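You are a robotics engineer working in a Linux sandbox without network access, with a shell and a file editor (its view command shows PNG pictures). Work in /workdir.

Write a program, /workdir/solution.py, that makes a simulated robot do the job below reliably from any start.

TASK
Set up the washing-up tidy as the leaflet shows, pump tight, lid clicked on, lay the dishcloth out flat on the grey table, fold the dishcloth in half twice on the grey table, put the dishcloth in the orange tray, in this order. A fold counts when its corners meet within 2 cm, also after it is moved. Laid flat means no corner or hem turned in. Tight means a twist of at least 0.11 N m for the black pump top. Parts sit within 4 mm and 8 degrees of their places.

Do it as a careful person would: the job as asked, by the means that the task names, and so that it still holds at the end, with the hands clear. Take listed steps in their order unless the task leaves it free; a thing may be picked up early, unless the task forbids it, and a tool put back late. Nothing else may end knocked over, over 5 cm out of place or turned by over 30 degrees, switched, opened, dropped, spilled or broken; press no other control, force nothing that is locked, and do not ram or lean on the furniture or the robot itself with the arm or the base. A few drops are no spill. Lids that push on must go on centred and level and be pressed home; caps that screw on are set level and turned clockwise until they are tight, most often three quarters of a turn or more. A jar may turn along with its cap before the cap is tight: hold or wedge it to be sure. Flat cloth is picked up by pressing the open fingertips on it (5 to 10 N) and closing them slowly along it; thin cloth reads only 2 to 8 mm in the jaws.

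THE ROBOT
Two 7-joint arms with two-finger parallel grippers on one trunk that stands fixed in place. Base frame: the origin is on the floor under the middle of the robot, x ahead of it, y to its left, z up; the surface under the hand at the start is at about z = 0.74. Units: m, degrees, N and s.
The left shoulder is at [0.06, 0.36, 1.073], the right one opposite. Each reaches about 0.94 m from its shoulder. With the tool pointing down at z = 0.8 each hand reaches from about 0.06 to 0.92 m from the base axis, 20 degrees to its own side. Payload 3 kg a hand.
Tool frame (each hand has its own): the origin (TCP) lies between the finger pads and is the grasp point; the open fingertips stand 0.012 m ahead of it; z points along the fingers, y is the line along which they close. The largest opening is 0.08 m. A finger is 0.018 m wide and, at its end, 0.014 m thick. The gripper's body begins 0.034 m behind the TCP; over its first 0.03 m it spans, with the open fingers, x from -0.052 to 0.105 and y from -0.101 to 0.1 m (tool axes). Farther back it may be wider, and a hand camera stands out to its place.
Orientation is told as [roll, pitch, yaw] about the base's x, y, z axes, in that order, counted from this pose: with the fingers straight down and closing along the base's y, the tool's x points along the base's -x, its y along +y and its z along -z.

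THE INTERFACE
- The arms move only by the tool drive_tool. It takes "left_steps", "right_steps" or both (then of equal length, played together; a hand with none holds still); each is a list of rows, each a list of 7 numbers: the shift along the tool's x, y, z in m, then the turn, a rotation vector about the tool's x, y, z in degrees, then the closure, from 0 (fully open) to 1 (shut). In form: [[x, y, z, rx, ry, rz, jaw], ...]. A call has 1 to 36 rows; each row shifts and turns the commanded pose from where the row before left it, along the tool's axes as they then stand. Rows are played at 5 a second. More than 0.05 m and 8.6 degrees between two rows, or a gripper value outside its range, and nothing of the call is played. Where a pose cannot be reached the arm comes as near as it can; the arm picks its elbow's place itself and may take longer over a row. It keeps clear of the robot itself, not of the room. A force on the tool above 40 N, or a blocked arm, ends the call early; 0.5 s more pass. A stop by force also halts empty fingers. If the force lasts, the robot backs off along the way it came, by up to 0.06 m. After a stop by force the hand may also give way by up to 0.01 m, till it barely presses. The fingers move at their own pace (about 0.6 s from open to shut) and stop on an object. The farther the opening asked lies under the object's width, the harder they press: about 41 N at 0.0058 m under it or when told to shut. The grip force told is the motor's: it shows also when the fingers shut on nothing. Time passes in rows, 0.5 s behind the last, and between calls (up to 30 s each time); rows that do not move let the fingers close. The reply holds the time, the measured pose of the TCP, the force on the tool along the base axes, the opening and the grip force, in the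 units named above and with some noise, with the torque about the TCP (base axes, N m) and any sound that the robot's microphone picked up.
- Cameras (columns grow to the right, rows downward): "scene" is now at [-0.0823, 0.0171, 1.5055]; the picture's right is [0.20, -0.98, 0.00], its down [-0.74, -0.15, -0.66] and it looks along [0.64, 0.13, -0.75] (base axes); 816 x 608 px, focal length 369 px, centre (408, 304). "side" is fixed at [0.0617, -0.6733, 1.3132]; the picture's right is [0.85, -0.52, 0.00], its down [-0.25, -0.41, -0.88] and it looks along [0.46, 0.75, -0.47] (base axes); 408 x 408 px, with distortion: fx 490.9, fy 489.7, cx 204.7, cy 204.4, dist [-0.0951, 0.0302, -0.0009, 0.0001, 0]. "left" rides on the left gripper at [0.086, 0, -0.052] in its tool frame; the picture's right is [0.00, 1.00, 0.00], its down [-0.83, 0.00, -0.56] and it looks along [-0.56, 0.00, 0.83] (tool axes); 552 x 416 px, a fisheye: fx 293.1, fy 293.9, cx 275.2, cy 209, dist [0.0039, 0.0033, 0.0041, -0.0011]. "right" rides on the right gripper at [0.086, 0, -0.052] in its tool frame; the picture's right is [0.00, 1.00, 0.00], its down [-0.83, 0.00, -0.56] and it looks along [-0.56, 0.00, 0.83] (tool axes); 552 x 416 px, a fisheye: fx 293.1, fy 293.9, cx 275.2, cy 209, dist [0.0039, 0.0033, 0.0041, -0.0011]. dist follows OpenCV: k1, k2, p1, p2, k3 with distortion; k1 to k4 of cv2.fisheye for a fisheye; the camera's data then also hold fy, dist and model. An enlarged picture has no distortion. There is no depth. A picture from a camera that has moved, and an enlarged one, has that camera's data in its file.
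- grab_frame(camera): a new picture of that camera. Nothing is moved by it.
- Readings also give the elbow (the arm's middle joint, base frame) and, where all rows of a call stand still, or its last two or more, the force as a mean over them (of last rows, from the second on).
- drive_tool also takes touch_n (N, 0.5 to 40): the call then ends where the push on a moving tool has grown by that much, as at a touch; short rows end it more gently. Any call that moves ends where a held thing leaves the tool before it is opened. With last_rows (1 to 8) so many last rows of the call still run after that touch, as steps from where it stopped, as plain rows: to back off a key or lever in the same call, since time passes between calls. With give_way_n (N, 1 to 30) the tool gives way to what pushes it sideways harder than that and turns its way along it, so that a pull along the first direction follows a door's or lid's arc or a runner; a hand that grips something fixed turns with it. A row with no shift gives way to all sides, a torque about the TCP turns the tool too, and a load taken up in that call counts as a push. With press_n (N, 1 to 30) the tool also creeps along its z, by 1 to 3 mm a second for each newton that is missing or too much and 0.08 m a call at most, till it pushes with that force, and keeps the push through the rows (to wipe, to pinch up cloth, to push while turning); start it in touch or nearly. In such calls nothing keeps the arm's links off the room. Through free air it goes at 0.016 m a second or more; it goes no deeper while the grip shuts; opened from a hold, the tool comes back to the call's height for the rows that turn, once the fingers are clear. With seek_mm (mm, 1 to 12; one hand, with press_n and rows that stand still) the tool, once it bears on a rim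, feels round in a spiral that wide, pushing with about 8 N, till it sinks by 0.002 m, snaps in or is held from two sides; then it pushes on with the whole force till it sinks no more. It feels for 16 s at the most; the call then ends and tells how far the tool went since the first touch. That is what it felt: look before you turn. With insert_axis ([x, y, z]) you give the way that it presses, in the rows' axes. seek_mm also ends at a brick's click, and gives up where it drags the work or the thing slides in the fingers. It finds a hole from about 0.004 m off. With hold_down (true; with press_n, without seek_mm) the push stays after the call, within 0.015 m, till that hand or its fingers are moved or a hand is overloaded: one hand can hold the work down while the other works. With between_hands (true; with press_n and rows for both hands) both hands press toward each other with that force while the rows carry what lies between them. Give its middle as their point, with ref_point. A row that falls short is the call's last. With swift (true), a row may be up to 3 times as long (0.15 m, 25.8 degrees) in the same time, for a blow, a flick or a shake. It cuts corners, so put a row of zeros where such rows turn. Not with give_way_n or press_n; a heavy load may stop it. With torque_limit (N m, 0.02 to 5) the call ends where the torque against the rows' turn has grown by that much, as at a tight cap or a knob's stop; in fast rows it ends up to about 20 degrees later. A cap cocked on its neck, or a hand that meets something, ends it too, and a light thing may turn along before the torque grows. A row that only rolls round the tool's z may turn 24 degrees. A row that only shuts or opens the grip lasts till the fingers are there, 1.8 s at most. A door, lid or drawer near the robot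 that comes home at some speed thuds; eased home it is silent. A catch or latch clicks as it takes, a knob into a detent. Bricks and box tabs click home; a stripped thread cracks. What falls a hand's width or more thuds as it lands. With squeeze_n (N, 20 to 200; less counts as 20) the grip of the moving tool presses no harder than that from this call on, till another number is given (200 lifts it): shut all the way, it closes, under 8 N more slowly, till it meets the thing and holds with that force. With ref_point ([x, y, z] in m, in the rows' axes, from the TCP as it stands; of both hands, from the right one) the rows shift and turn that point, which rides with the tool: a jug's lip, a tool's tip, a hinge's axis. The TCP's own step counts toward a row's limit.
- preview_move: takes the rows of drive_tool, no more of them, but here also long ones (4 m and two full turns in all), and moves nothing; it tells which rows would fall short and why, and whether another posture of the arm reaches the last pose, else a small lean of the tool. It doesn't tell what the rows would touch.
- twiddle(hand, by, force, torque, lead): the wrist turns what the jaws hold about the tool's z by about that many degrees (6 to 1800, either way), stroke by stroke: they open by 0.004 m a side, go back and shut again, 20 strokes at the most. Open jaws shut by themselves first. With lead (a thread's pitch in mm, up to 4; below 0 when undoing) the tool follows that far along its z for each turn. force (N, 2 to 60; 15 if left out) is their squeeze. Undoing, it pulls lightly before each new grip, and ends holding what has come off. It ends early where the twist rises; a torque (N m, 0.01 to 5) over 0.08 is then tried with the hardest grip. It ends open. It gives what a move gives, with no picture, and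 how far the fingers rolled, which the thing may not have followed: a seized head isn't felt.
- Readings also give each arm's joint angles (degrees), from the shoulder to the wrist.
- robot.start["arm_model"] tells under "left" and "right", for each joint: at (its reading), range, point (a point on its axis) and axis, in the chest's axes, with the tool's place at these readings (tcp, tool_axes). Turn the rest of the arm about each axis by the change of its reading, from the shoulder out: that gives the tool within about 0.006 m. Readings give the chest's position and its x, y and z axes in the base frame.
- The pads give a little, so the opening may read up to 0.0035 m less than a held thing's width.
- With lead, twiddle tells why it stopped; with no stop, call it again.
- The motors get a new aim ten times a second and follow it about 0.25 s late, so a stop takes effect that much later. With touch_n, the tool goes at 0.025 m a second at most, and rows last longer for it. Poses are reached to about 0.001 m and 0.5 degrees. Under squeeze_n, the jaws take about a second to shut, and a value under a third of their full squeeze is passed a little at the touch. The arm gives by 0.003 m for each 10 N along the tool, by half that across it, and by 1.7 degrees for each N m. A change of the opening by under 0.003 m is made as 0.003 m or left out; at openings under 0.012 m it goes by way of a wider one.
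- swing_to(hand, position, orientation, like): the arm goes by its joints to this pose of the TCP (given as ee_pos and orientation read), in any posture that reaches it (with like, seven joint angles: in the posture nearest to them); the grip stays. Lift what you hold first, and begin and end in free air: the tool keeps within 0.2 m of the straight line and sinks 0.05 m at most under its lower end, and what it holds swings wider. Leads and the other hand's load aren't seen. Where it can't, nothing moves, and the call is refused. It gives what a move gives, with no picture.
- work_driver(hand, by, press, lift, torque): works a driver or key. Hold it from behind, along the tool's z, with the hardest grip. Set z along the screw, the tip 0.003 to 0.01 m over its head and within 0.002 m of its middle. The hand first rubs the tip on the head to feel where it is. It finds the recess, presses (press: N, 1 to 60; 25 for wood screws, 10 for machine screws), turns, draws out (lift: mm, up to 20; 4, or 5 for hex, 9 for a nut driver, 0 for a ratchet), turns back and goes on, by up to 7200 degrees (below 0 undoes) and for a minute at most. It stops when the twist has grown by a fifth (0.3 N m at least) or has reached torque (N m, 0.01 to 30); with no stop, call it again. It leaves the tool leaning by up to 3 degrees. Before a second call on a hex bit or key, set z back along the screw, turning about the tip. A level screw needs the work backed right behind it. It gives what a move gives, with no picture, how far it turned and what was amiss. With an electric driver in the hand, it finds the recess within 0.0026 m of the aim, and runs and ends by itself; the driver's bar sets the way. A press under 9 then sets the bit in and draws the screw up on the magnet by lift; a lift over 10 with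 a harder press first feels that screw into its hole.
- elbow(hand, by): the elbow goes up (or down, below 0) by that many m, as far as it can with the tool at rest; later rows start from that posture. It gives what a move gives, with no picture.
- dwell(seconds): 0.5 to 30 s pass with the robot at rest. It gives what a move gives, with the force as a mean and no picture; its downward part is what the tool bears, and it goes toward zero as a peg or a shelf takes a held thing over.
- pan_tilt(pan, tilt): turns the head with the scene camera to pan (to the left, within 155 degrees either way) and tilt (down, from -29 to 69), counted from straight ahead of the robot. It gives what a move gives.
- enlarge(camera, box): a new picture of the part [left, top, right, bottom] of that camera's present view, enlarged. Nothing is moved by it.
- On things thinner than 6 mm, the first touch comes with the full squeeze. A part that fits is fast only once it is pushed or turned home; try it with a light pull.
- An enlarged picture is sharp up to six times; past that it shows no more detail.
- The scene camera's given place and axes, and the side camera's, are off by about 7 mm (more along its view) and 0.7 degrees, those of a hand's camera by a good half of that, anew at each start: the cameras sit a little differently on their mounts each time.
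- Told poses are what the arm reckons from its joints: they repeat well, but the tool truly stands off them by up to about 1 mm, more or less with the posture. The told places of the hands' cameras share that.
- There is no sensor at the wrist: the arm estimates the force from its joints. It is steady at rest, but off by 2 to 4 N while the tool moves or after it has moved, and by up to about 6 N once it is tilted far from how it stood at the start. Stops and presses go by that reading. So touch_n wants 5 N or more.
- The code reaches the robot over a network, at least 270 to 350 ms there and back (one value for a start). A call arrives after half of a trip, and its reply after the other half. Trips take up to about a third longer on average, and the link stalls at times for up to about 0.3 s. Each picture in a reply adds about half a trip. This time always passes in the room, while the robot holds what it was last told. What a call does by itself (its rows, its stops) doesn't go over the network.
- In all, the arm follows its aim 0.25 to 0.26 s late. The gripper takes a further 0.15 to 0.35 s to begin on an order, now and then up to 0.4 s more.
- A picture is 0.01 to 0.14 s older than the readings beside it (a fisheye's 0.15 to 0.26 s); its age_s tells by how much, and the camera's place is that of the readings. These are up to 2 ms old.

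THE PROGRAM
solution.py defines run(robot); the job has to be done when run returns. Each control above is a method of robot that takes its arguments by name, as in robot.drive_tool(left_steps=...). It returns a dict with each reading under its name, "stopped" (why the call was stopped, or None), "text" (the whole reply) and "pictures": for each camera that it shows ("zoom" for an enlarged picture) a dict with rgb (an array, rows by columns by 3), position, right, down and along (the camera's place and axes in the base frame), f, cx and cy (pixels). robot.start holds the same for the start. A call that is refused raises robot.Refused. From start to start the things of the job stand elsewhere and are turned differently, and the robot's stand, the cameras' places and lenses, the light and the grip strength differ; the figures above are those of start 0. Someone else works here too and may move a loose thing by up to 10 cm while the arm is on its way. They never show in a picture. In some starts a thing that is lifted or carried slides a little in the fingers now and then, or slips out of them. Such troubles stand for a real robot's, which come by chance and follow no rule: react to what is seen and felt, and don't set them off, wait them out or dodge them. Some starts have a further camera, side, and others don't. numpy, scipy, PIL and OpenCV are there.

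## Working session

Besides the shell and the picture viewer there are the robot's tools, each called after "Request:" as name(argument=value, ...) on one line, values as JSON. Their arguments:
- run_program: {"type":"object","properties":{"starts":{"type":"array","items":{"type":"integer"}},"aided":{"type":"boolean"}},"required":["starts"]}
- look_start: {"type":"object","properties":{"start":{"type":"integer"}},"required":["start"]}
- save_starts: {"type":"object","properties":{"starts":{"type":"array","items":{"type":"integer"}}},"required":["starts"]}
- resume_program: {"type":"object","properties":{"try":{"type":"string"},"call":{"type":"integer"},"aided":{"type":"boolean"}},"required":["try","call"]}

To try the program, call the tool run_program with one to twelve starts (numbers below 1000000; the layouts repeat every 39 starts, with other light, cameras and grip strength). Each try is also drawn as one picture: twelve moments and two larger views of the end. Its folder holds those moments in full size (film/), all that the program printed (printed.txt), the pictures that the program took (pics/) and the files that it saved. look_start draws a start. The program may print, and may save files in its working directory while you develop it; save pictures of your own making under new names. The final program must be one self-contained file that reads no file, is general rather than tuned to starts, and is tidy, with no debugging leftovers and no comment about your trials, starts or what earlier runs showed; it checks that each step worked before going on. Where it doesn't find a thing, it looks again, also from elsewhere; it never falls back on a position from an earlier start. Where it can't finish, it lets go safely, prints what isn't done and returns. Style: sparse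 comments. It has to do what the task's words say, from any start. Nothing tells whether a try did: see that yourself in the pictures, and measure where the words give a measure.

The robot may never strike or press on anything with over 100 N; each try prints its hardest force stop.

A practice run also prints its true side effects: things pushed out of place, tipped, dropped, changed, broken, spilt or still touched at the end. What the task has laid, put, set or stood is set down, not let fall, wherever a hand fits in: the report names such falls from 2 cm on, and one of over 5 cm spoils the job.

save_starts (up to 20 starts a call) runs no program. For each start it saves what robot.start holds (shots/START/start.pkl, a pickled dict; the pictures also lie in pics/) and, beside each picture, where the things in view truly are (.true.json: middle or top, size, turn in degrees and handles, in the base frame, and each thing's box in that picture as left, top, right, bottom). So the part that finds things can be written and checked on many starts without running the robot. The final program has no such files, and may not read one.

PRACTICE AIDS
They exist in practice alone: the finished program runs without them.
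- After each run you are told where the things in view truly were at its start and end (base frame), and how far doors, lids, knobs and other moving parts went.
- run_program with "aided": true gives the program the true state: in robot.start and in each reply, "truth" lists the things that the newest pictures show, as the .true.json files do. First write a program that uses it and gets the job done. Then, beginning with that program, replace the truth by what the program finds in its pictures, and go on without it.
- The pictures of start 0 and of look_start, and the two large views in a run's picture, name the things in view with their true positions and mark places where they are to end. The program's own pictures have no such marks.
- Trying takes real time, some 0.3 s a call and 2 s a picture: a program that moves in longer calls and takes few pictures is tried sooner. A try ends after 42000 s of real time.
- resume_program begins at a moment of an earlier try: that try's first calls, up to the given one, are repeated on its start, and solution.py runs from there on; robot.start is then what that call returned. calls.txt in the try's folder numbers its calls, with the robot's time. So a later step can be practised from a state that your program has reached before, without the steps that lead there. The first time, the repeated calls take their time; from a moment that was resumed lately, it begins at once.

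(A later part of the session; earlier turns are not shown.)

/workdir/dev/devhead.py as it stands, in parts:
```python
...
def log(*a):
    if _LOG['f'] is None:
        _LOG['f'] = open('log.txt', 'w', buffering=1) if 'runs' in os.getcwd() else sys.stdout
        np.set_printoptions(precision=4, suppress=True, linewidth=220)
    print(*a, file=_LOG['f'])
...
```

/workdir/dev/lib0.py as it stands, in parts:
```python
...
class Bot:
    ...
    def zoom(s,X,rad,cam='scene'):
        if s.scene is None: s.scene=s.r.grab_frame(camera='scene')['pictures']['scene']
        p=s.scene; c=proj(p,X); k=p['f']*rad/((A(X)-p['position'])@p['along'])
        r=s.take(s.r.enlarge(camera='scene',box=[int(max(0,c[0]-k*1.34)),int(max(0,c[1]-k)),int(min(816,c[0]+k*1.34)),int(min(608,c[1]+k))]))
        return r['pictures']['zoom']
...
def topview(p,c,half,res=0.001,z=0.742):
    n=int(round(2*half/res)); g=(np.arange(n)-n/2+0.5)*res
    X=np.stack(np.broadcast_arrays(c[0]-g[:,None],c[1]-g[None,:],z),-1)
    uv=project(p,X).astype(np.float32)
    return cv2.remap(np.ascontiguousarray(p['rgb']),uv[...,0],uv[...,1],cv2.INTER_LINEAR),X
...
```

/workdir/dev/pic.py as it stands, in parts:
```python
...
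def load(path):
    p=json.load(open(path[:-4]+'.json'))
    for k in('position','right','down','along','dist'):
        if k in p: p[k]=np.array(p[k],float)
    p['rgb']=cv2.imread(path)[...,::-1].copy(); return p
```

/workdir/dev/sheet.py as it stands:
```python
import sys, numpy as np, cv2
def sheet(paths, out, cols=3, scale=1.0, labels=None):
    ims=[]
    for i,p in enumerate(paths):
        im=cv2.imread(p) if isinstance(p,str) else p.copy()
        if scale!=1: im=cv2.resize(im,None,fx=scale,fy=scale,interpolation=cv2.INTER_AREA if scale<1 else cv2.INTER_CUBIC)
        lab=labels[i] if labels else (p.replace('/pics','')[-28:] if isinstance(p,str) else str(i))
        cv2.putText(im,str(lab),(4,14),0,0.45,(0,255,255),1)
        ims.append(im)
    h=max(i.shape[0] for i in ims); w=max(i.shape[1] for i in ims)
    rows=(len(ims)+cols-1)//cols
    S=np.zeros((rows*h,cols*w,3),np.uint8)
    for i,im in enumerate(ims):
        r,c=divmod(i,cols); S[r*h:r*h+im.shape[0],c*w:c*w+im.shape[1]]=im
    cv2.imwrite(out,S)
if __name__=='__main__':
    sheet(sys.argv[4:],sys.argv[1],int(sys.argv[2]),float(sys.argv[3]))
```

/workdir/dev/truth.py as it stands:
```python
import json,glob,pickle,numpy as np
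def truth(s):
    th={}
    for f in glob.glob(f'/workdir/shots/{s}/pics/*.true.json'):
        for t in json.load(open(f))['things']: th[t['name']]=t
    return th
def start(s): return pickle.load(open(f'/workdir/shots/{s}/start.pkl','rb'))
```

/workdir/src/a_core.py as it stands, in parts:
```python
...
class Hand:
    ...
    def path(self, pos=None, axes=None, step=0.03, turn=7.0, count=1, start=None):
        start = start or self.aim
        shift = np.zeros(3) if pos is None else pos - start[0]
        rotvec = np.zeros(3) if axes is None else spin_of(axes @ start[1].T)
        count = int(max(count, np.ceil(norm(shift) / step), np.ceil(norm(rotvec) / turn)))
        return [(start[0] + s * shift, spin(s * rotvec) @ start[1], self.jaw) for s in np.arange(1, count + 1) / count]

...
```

View /workdir/dev/v/a.png

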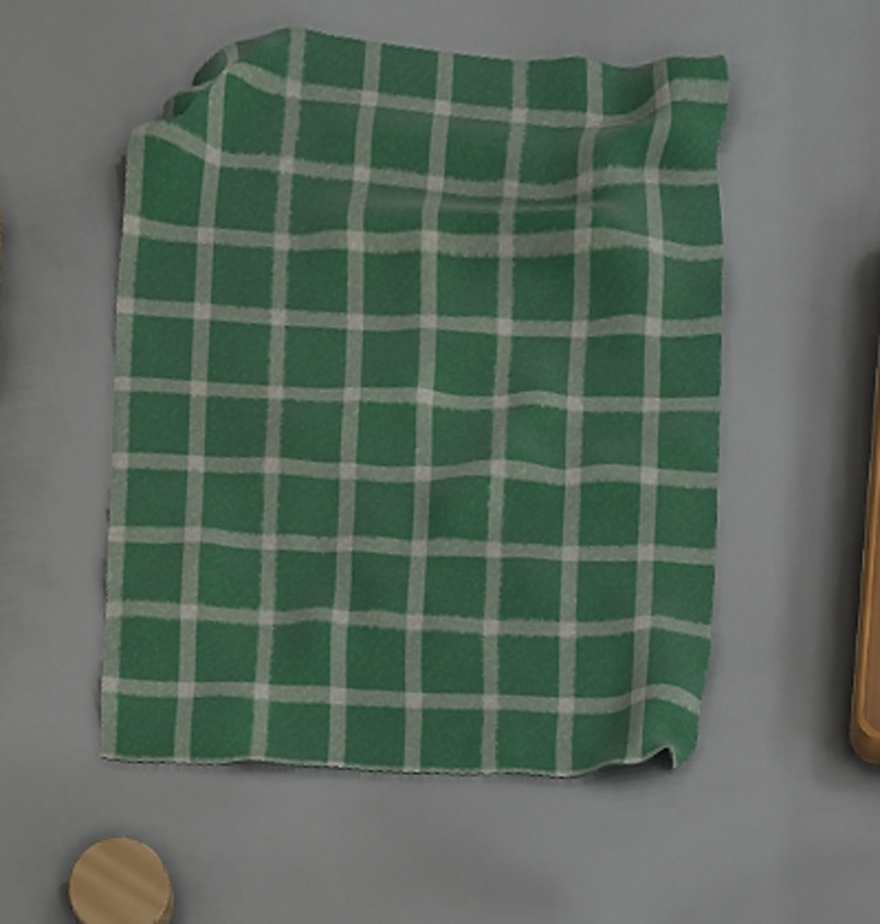

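```bash
cd /workdir; cat > dev/g1.py <<'E'
import sys; sys.path.insert(0,'/workdir/dev')
import numpy as np, cv2
from truth import truth,start
from lib0 import topview
from sheet import sheet
ims=[]
for s in (0,1,2,4,5,7,9,12):
    T=truth(s); S=start(s); c=T['dishcloth']['centre']
    p=S['pictures']['right']
    p={k:(np.array(v) if isinstance(v,list) else v) for k,v in p.items()}
    im,X=topview(p,c,0.15,0.001,0.75)
    f=cv2.GaussianBlur(im.astype(np.float32),(0,0),0.8)+6
    g=np.log(f[...,1]/np.sqrt(f[...,0]*f[...,2])); 
    print(s,p['position'],np.percentile(g,[5,25,50,75,90,97]).round(3))
    g0=np.percentile(g,35)
    ims+= [im[...,::-1].copy(), cv2.applyColorMap(np.clip((g-g0)*600+40,0,255).astype(np.uint8),cv2.COLORMAP_TURBO)]
sheet(ims,'dev/v/a.png',6,1)
E
python3 dev/g1.py
```

```text
0 [ 0.4277 -0.0106  1.1006] [-0.006  0.004  0.011  0.105  0.266  0.37 ]
1 [ 0.4779 -0.096   1.0584] [-0.003  0.001  0.008  0.103  0.286  0.378]
2 [ 0.4424 -0.1045  1.1352] [-0.006 -0.     0.008  0.134  0.285  0.37 ]
4 [ 0.3967 -0.0493  1.0761] [0.02  0.028 0.039 0.139 0.279 0.401]
5 [0.5541 0.0021 1.1189] [-0.001  0.004  0.011  0.085  0.264  0.378]
7 [ 0.5502 -0.0186  1.1153] [0.021 0.03  0.034 0.113 0.285 0.401]
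9 [ 0.32   -0.0539  1.1183] [-0.008  0.001  0.012  0.128  0.266  0.374]
12 [ 0.6039 -0.0441  1.103 ] [0.013 0.017 0.021 0.029 0.25  0.397]
```

View /workdir/dev/v/a.png

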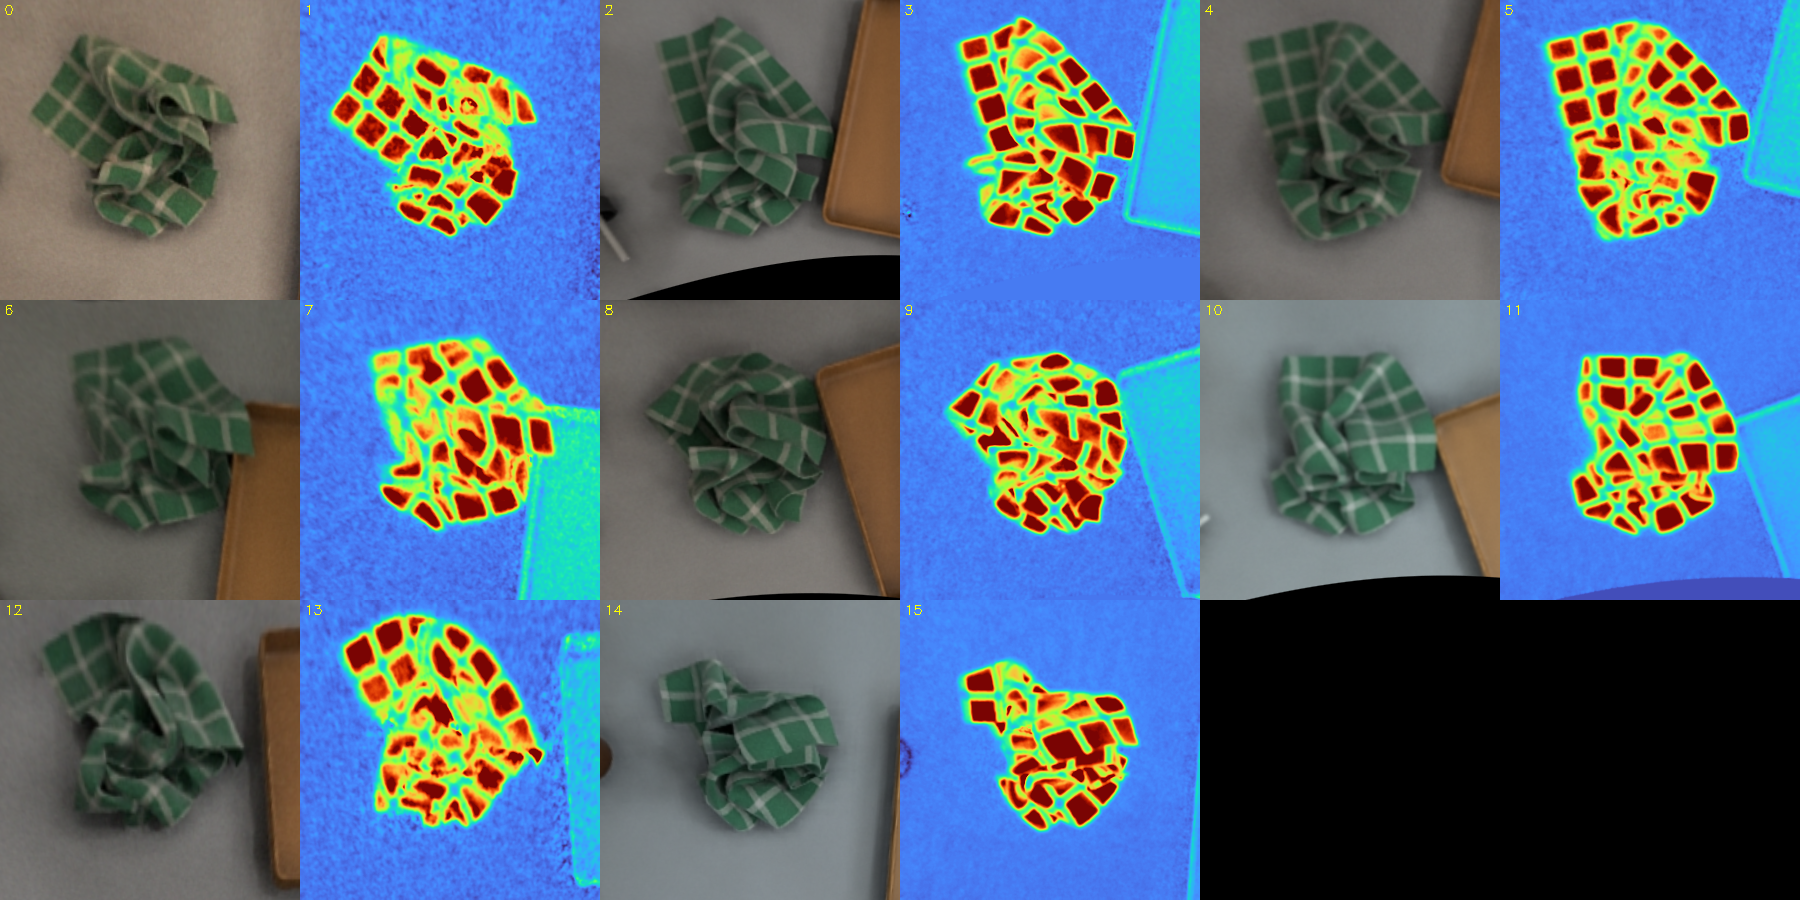

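```bash
cd /workdir; python3 - <<'E'
import pickle,json
S=pickle.load(open('shots/0/start.pkl','rb'))
for c,p in S['pictures'].items(): print(c,{k:(v if k!='rgb' else v.shape) for k,v in p.items()})
import glob
f=sorted(glob.glob('runs/008_start3/pics/*zoom.json'))[:2]
for x in f: print(x,json.load(open(x)))
print([k for k in S if k!='pictures'])
import cv2; print(cv2.__version__, hasattr(cv2,'SIFT_create'))
import sys; sys.path.insert(0,'dev')
from truth import truth
for k,v in truth(0).items(): print(v)
E
```

```text
scene {'position': array([-0.0823,  0.0171,  1.5055]), 'right': array([ 0.2046, -0.9789,  0.    ]), 'down': array([-0.7369, -0.154 , -0.6582]), 'along': array([ 0.6443,  0.1346, -0.7529]), 'f': 368.7, 'cx': 408.0, 'cy': 304.0, 'age_s': 0.03, 'rgb': (608, 816, 3)}
right {'position': array([ 0.4277, -0.0106,  1.1006]), 'right': array([ 3.e-04,  1.e+00, -2.e-04]), 'down': array([ 8.275e-01, -1.000e-04,  5.616e-01]), 'along': array([ 5.616e-01, -4.000e-04, -8.275e-01]), 'f': 293.1, 'cx': 275.2, 'cy': 209.0, 'fy': 293.9, 'dist': array([ 0.0039,  0.0033,  0.0041, -0.0011]), 'model': 'fisheye', 'age_s': 0.259, 'rgb': (416, 552, 3)}
left {'position': array([0.3886, 0.4278, 1.0481]), 'right': array([7.e-04, 1.e+00, 5.e-04]), 'down': array([ 8.283e-01, -8.000e-04,  5.603e-01]), 'along': array([ 5.603e-01,  1.000e-04, -8.283e-01]), 'f': 293.1, 'cx': 275.2, 'cy': 209.0, 'fy': 293.9, 'dist': array([ 0.0039,  0.0033,  0.0041, -0.0011]), 'model': 'fisheye', 'age_s': 0.185, 'rgb': (416, 552, 3)}
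side {'position': array([ 0.0617, -0.6733,  1.3132]), 'right': array([ 0.8545, -0.5195,  0.    ]), 'down': array([-0.2465, -0.4054, -0.8803]), 'along': array([ 0.4573,  0.7522, -0.4745]), 'f': 490.9, 'cx': 204.7, 'cy': 204.4, 'fy': 489.7, 'dist': array([-0.0951,  0.0302, -0.0009,  0.0001,  0.    ]), 'model': 'radial', 'age_s': 0.025, 'rgb': (408, 408, 3)}
runs/008_start3/pics/005_zoom.json {'position': [0.6019, 0.2918, 1.0245], 'right': [-0.339, 0.9408, -0.0009], 'down': [0.9408, 0.339, 0.0029], 'along': [0.003, 0.0001, -1.0], 'f': 1193.8, 'cx': 278.7, 'cy': 280.0, 'age_s': 0.202}
runs/008_start3/pics/009_zoom.json {'position': [0.3801, 0.2914, 0.9095], 'right': [-0.0019, 1.0, 0.0003], 'down': [0.5732, 0.0008, 0.8194], 'along': [0.8194, 0.0017, -0.5732], 'f': 1204.2, 'cx': 281.2, 'cy': 277.9, 'age_s': 0.185}
['stopped', 'text', 't', 'left_ee_pos', 'left_orientation', 'left_ft_force', 'left_ft_torque', 'left_finger_gap', 'left_grasp_force', 'left_joint angles', 'left_elbow', 'right_ee_pos', 'right_orientation', 'right_ft_force', 'right_ft_torque', 'right_finger_gap', 'right_grasp_force', 'right_joint angles', 'right_elbow', 'chest position', 'chest axes', 'head pan, tilt', 'arm_model']
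4.12.0 True
{'name': 'tidy base', 'centre': [0.737, 0.398, 0.751], 'size': [0.216, 0.08, 0.022], 'yaw': 91.0, 'tilt': 0, 'foot_top_z': [0.74, 0.762], 'box': [184, 265, 331, 310]}
{'name': 'brown soap bottle', 'centre': [0.527, 0.503, 0.789], 'size': [0.05, 0.05, 0.098], 'yaw': 24.0, 'tilt': 0, 'foot_top_z': [0.74, 0.838], 'box': [321, 142, 382, 221]}
{'name': 'brush dish', 'centre': [0.478, 0.295, 0.754], 'size': [0.056, 0.056, 0.028], 'yaw': 95.0, 'tilt': 0, 'foot_top_z': [0.74, 0.768], 'box': [127, 99, 186, 158]}
{'name': 'steel tin', 'centre': [0.61, 0.525, 0.777], 'size': [0.044, 0.044, 0.075], 'yaw': -11.0, 'tilt': 0, 'foot_top_z': [0.74, 0.815], 'box': [334, 212, 383, 273]}
{'name': 'round pot brush', 'centre': [0.485, 0.383, 0.772], 'size': [0.047, 0.047, 0.064], 'yaw': 107.0, 'tilt': 0, 'foot_top_z': [0.74, 0.804], 'box': [211, 106, 259, 163]}
{'name': 'black pump top', 'centre': [0.606, 0.327, 0.754], 'size': [0.034, 0.051, 0.09], 'yaw': -64.0, 'tilt': 90, 'foot_top_z': [0.728, 0.779], 'box': [167, 190, 224, 248]}
{'name': 'wooden tin lid', 'centre': [0.639, 0.242, 0.748], 'size': [0.045, 0.045, 0.017], 'yaw': -25.0, 'tilt': 0, 'foot_top_z': [0.74, 0.757], 'box': [131, 225, 163, 255]}
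{'name': 'dishcloth', 'centre': [0.654, 0.066, 0.756], 'corners': [[0.758, 0.13, 0.756], [0.691, 0.191, 0.741], [0.571, 0.058, 0.749], [0.685, -0.021, 0.741]], 'top_z': 0.805, 'own_corners': [[0.624, 0.073, 0.741], [0.607, 0.003, 0.748], [0.685, -0.021, 0.741], [0.691, 0.191, 0.741]], 'lies_open': 0.28, 'box': [18, 195, 132, 294]}
{'name': 'grey table', 'top': [0.748, 0.14, 0.74], 'size': [0.89, 0.705], 'yaw': -90.0}
{'name': 'tray', 'top': [0.556, -0.181, 0.744], 'size': [0.184, 0.234], 'yaw': -96.0}
{'name': 'pump block', 'centre': [0.589, 0.422, 0.768], 'size': [0.048, 0.048, 0.056], 'yaw': -72.0, 'tilt': 0, 'foot_top_z': [0.74, 0.796], 'box': [244, 185, 299, 255]}
{'name': 'orange tray', 'centre': [0.556, -0.181, 0.751], 'size': [0.19, 0.24, 0.022], 'yaw': -96.0, 'tilt': 0, 'foot_top_z': [0.74, 0.762], 'box': [-62, 114, 17, 253]}
```

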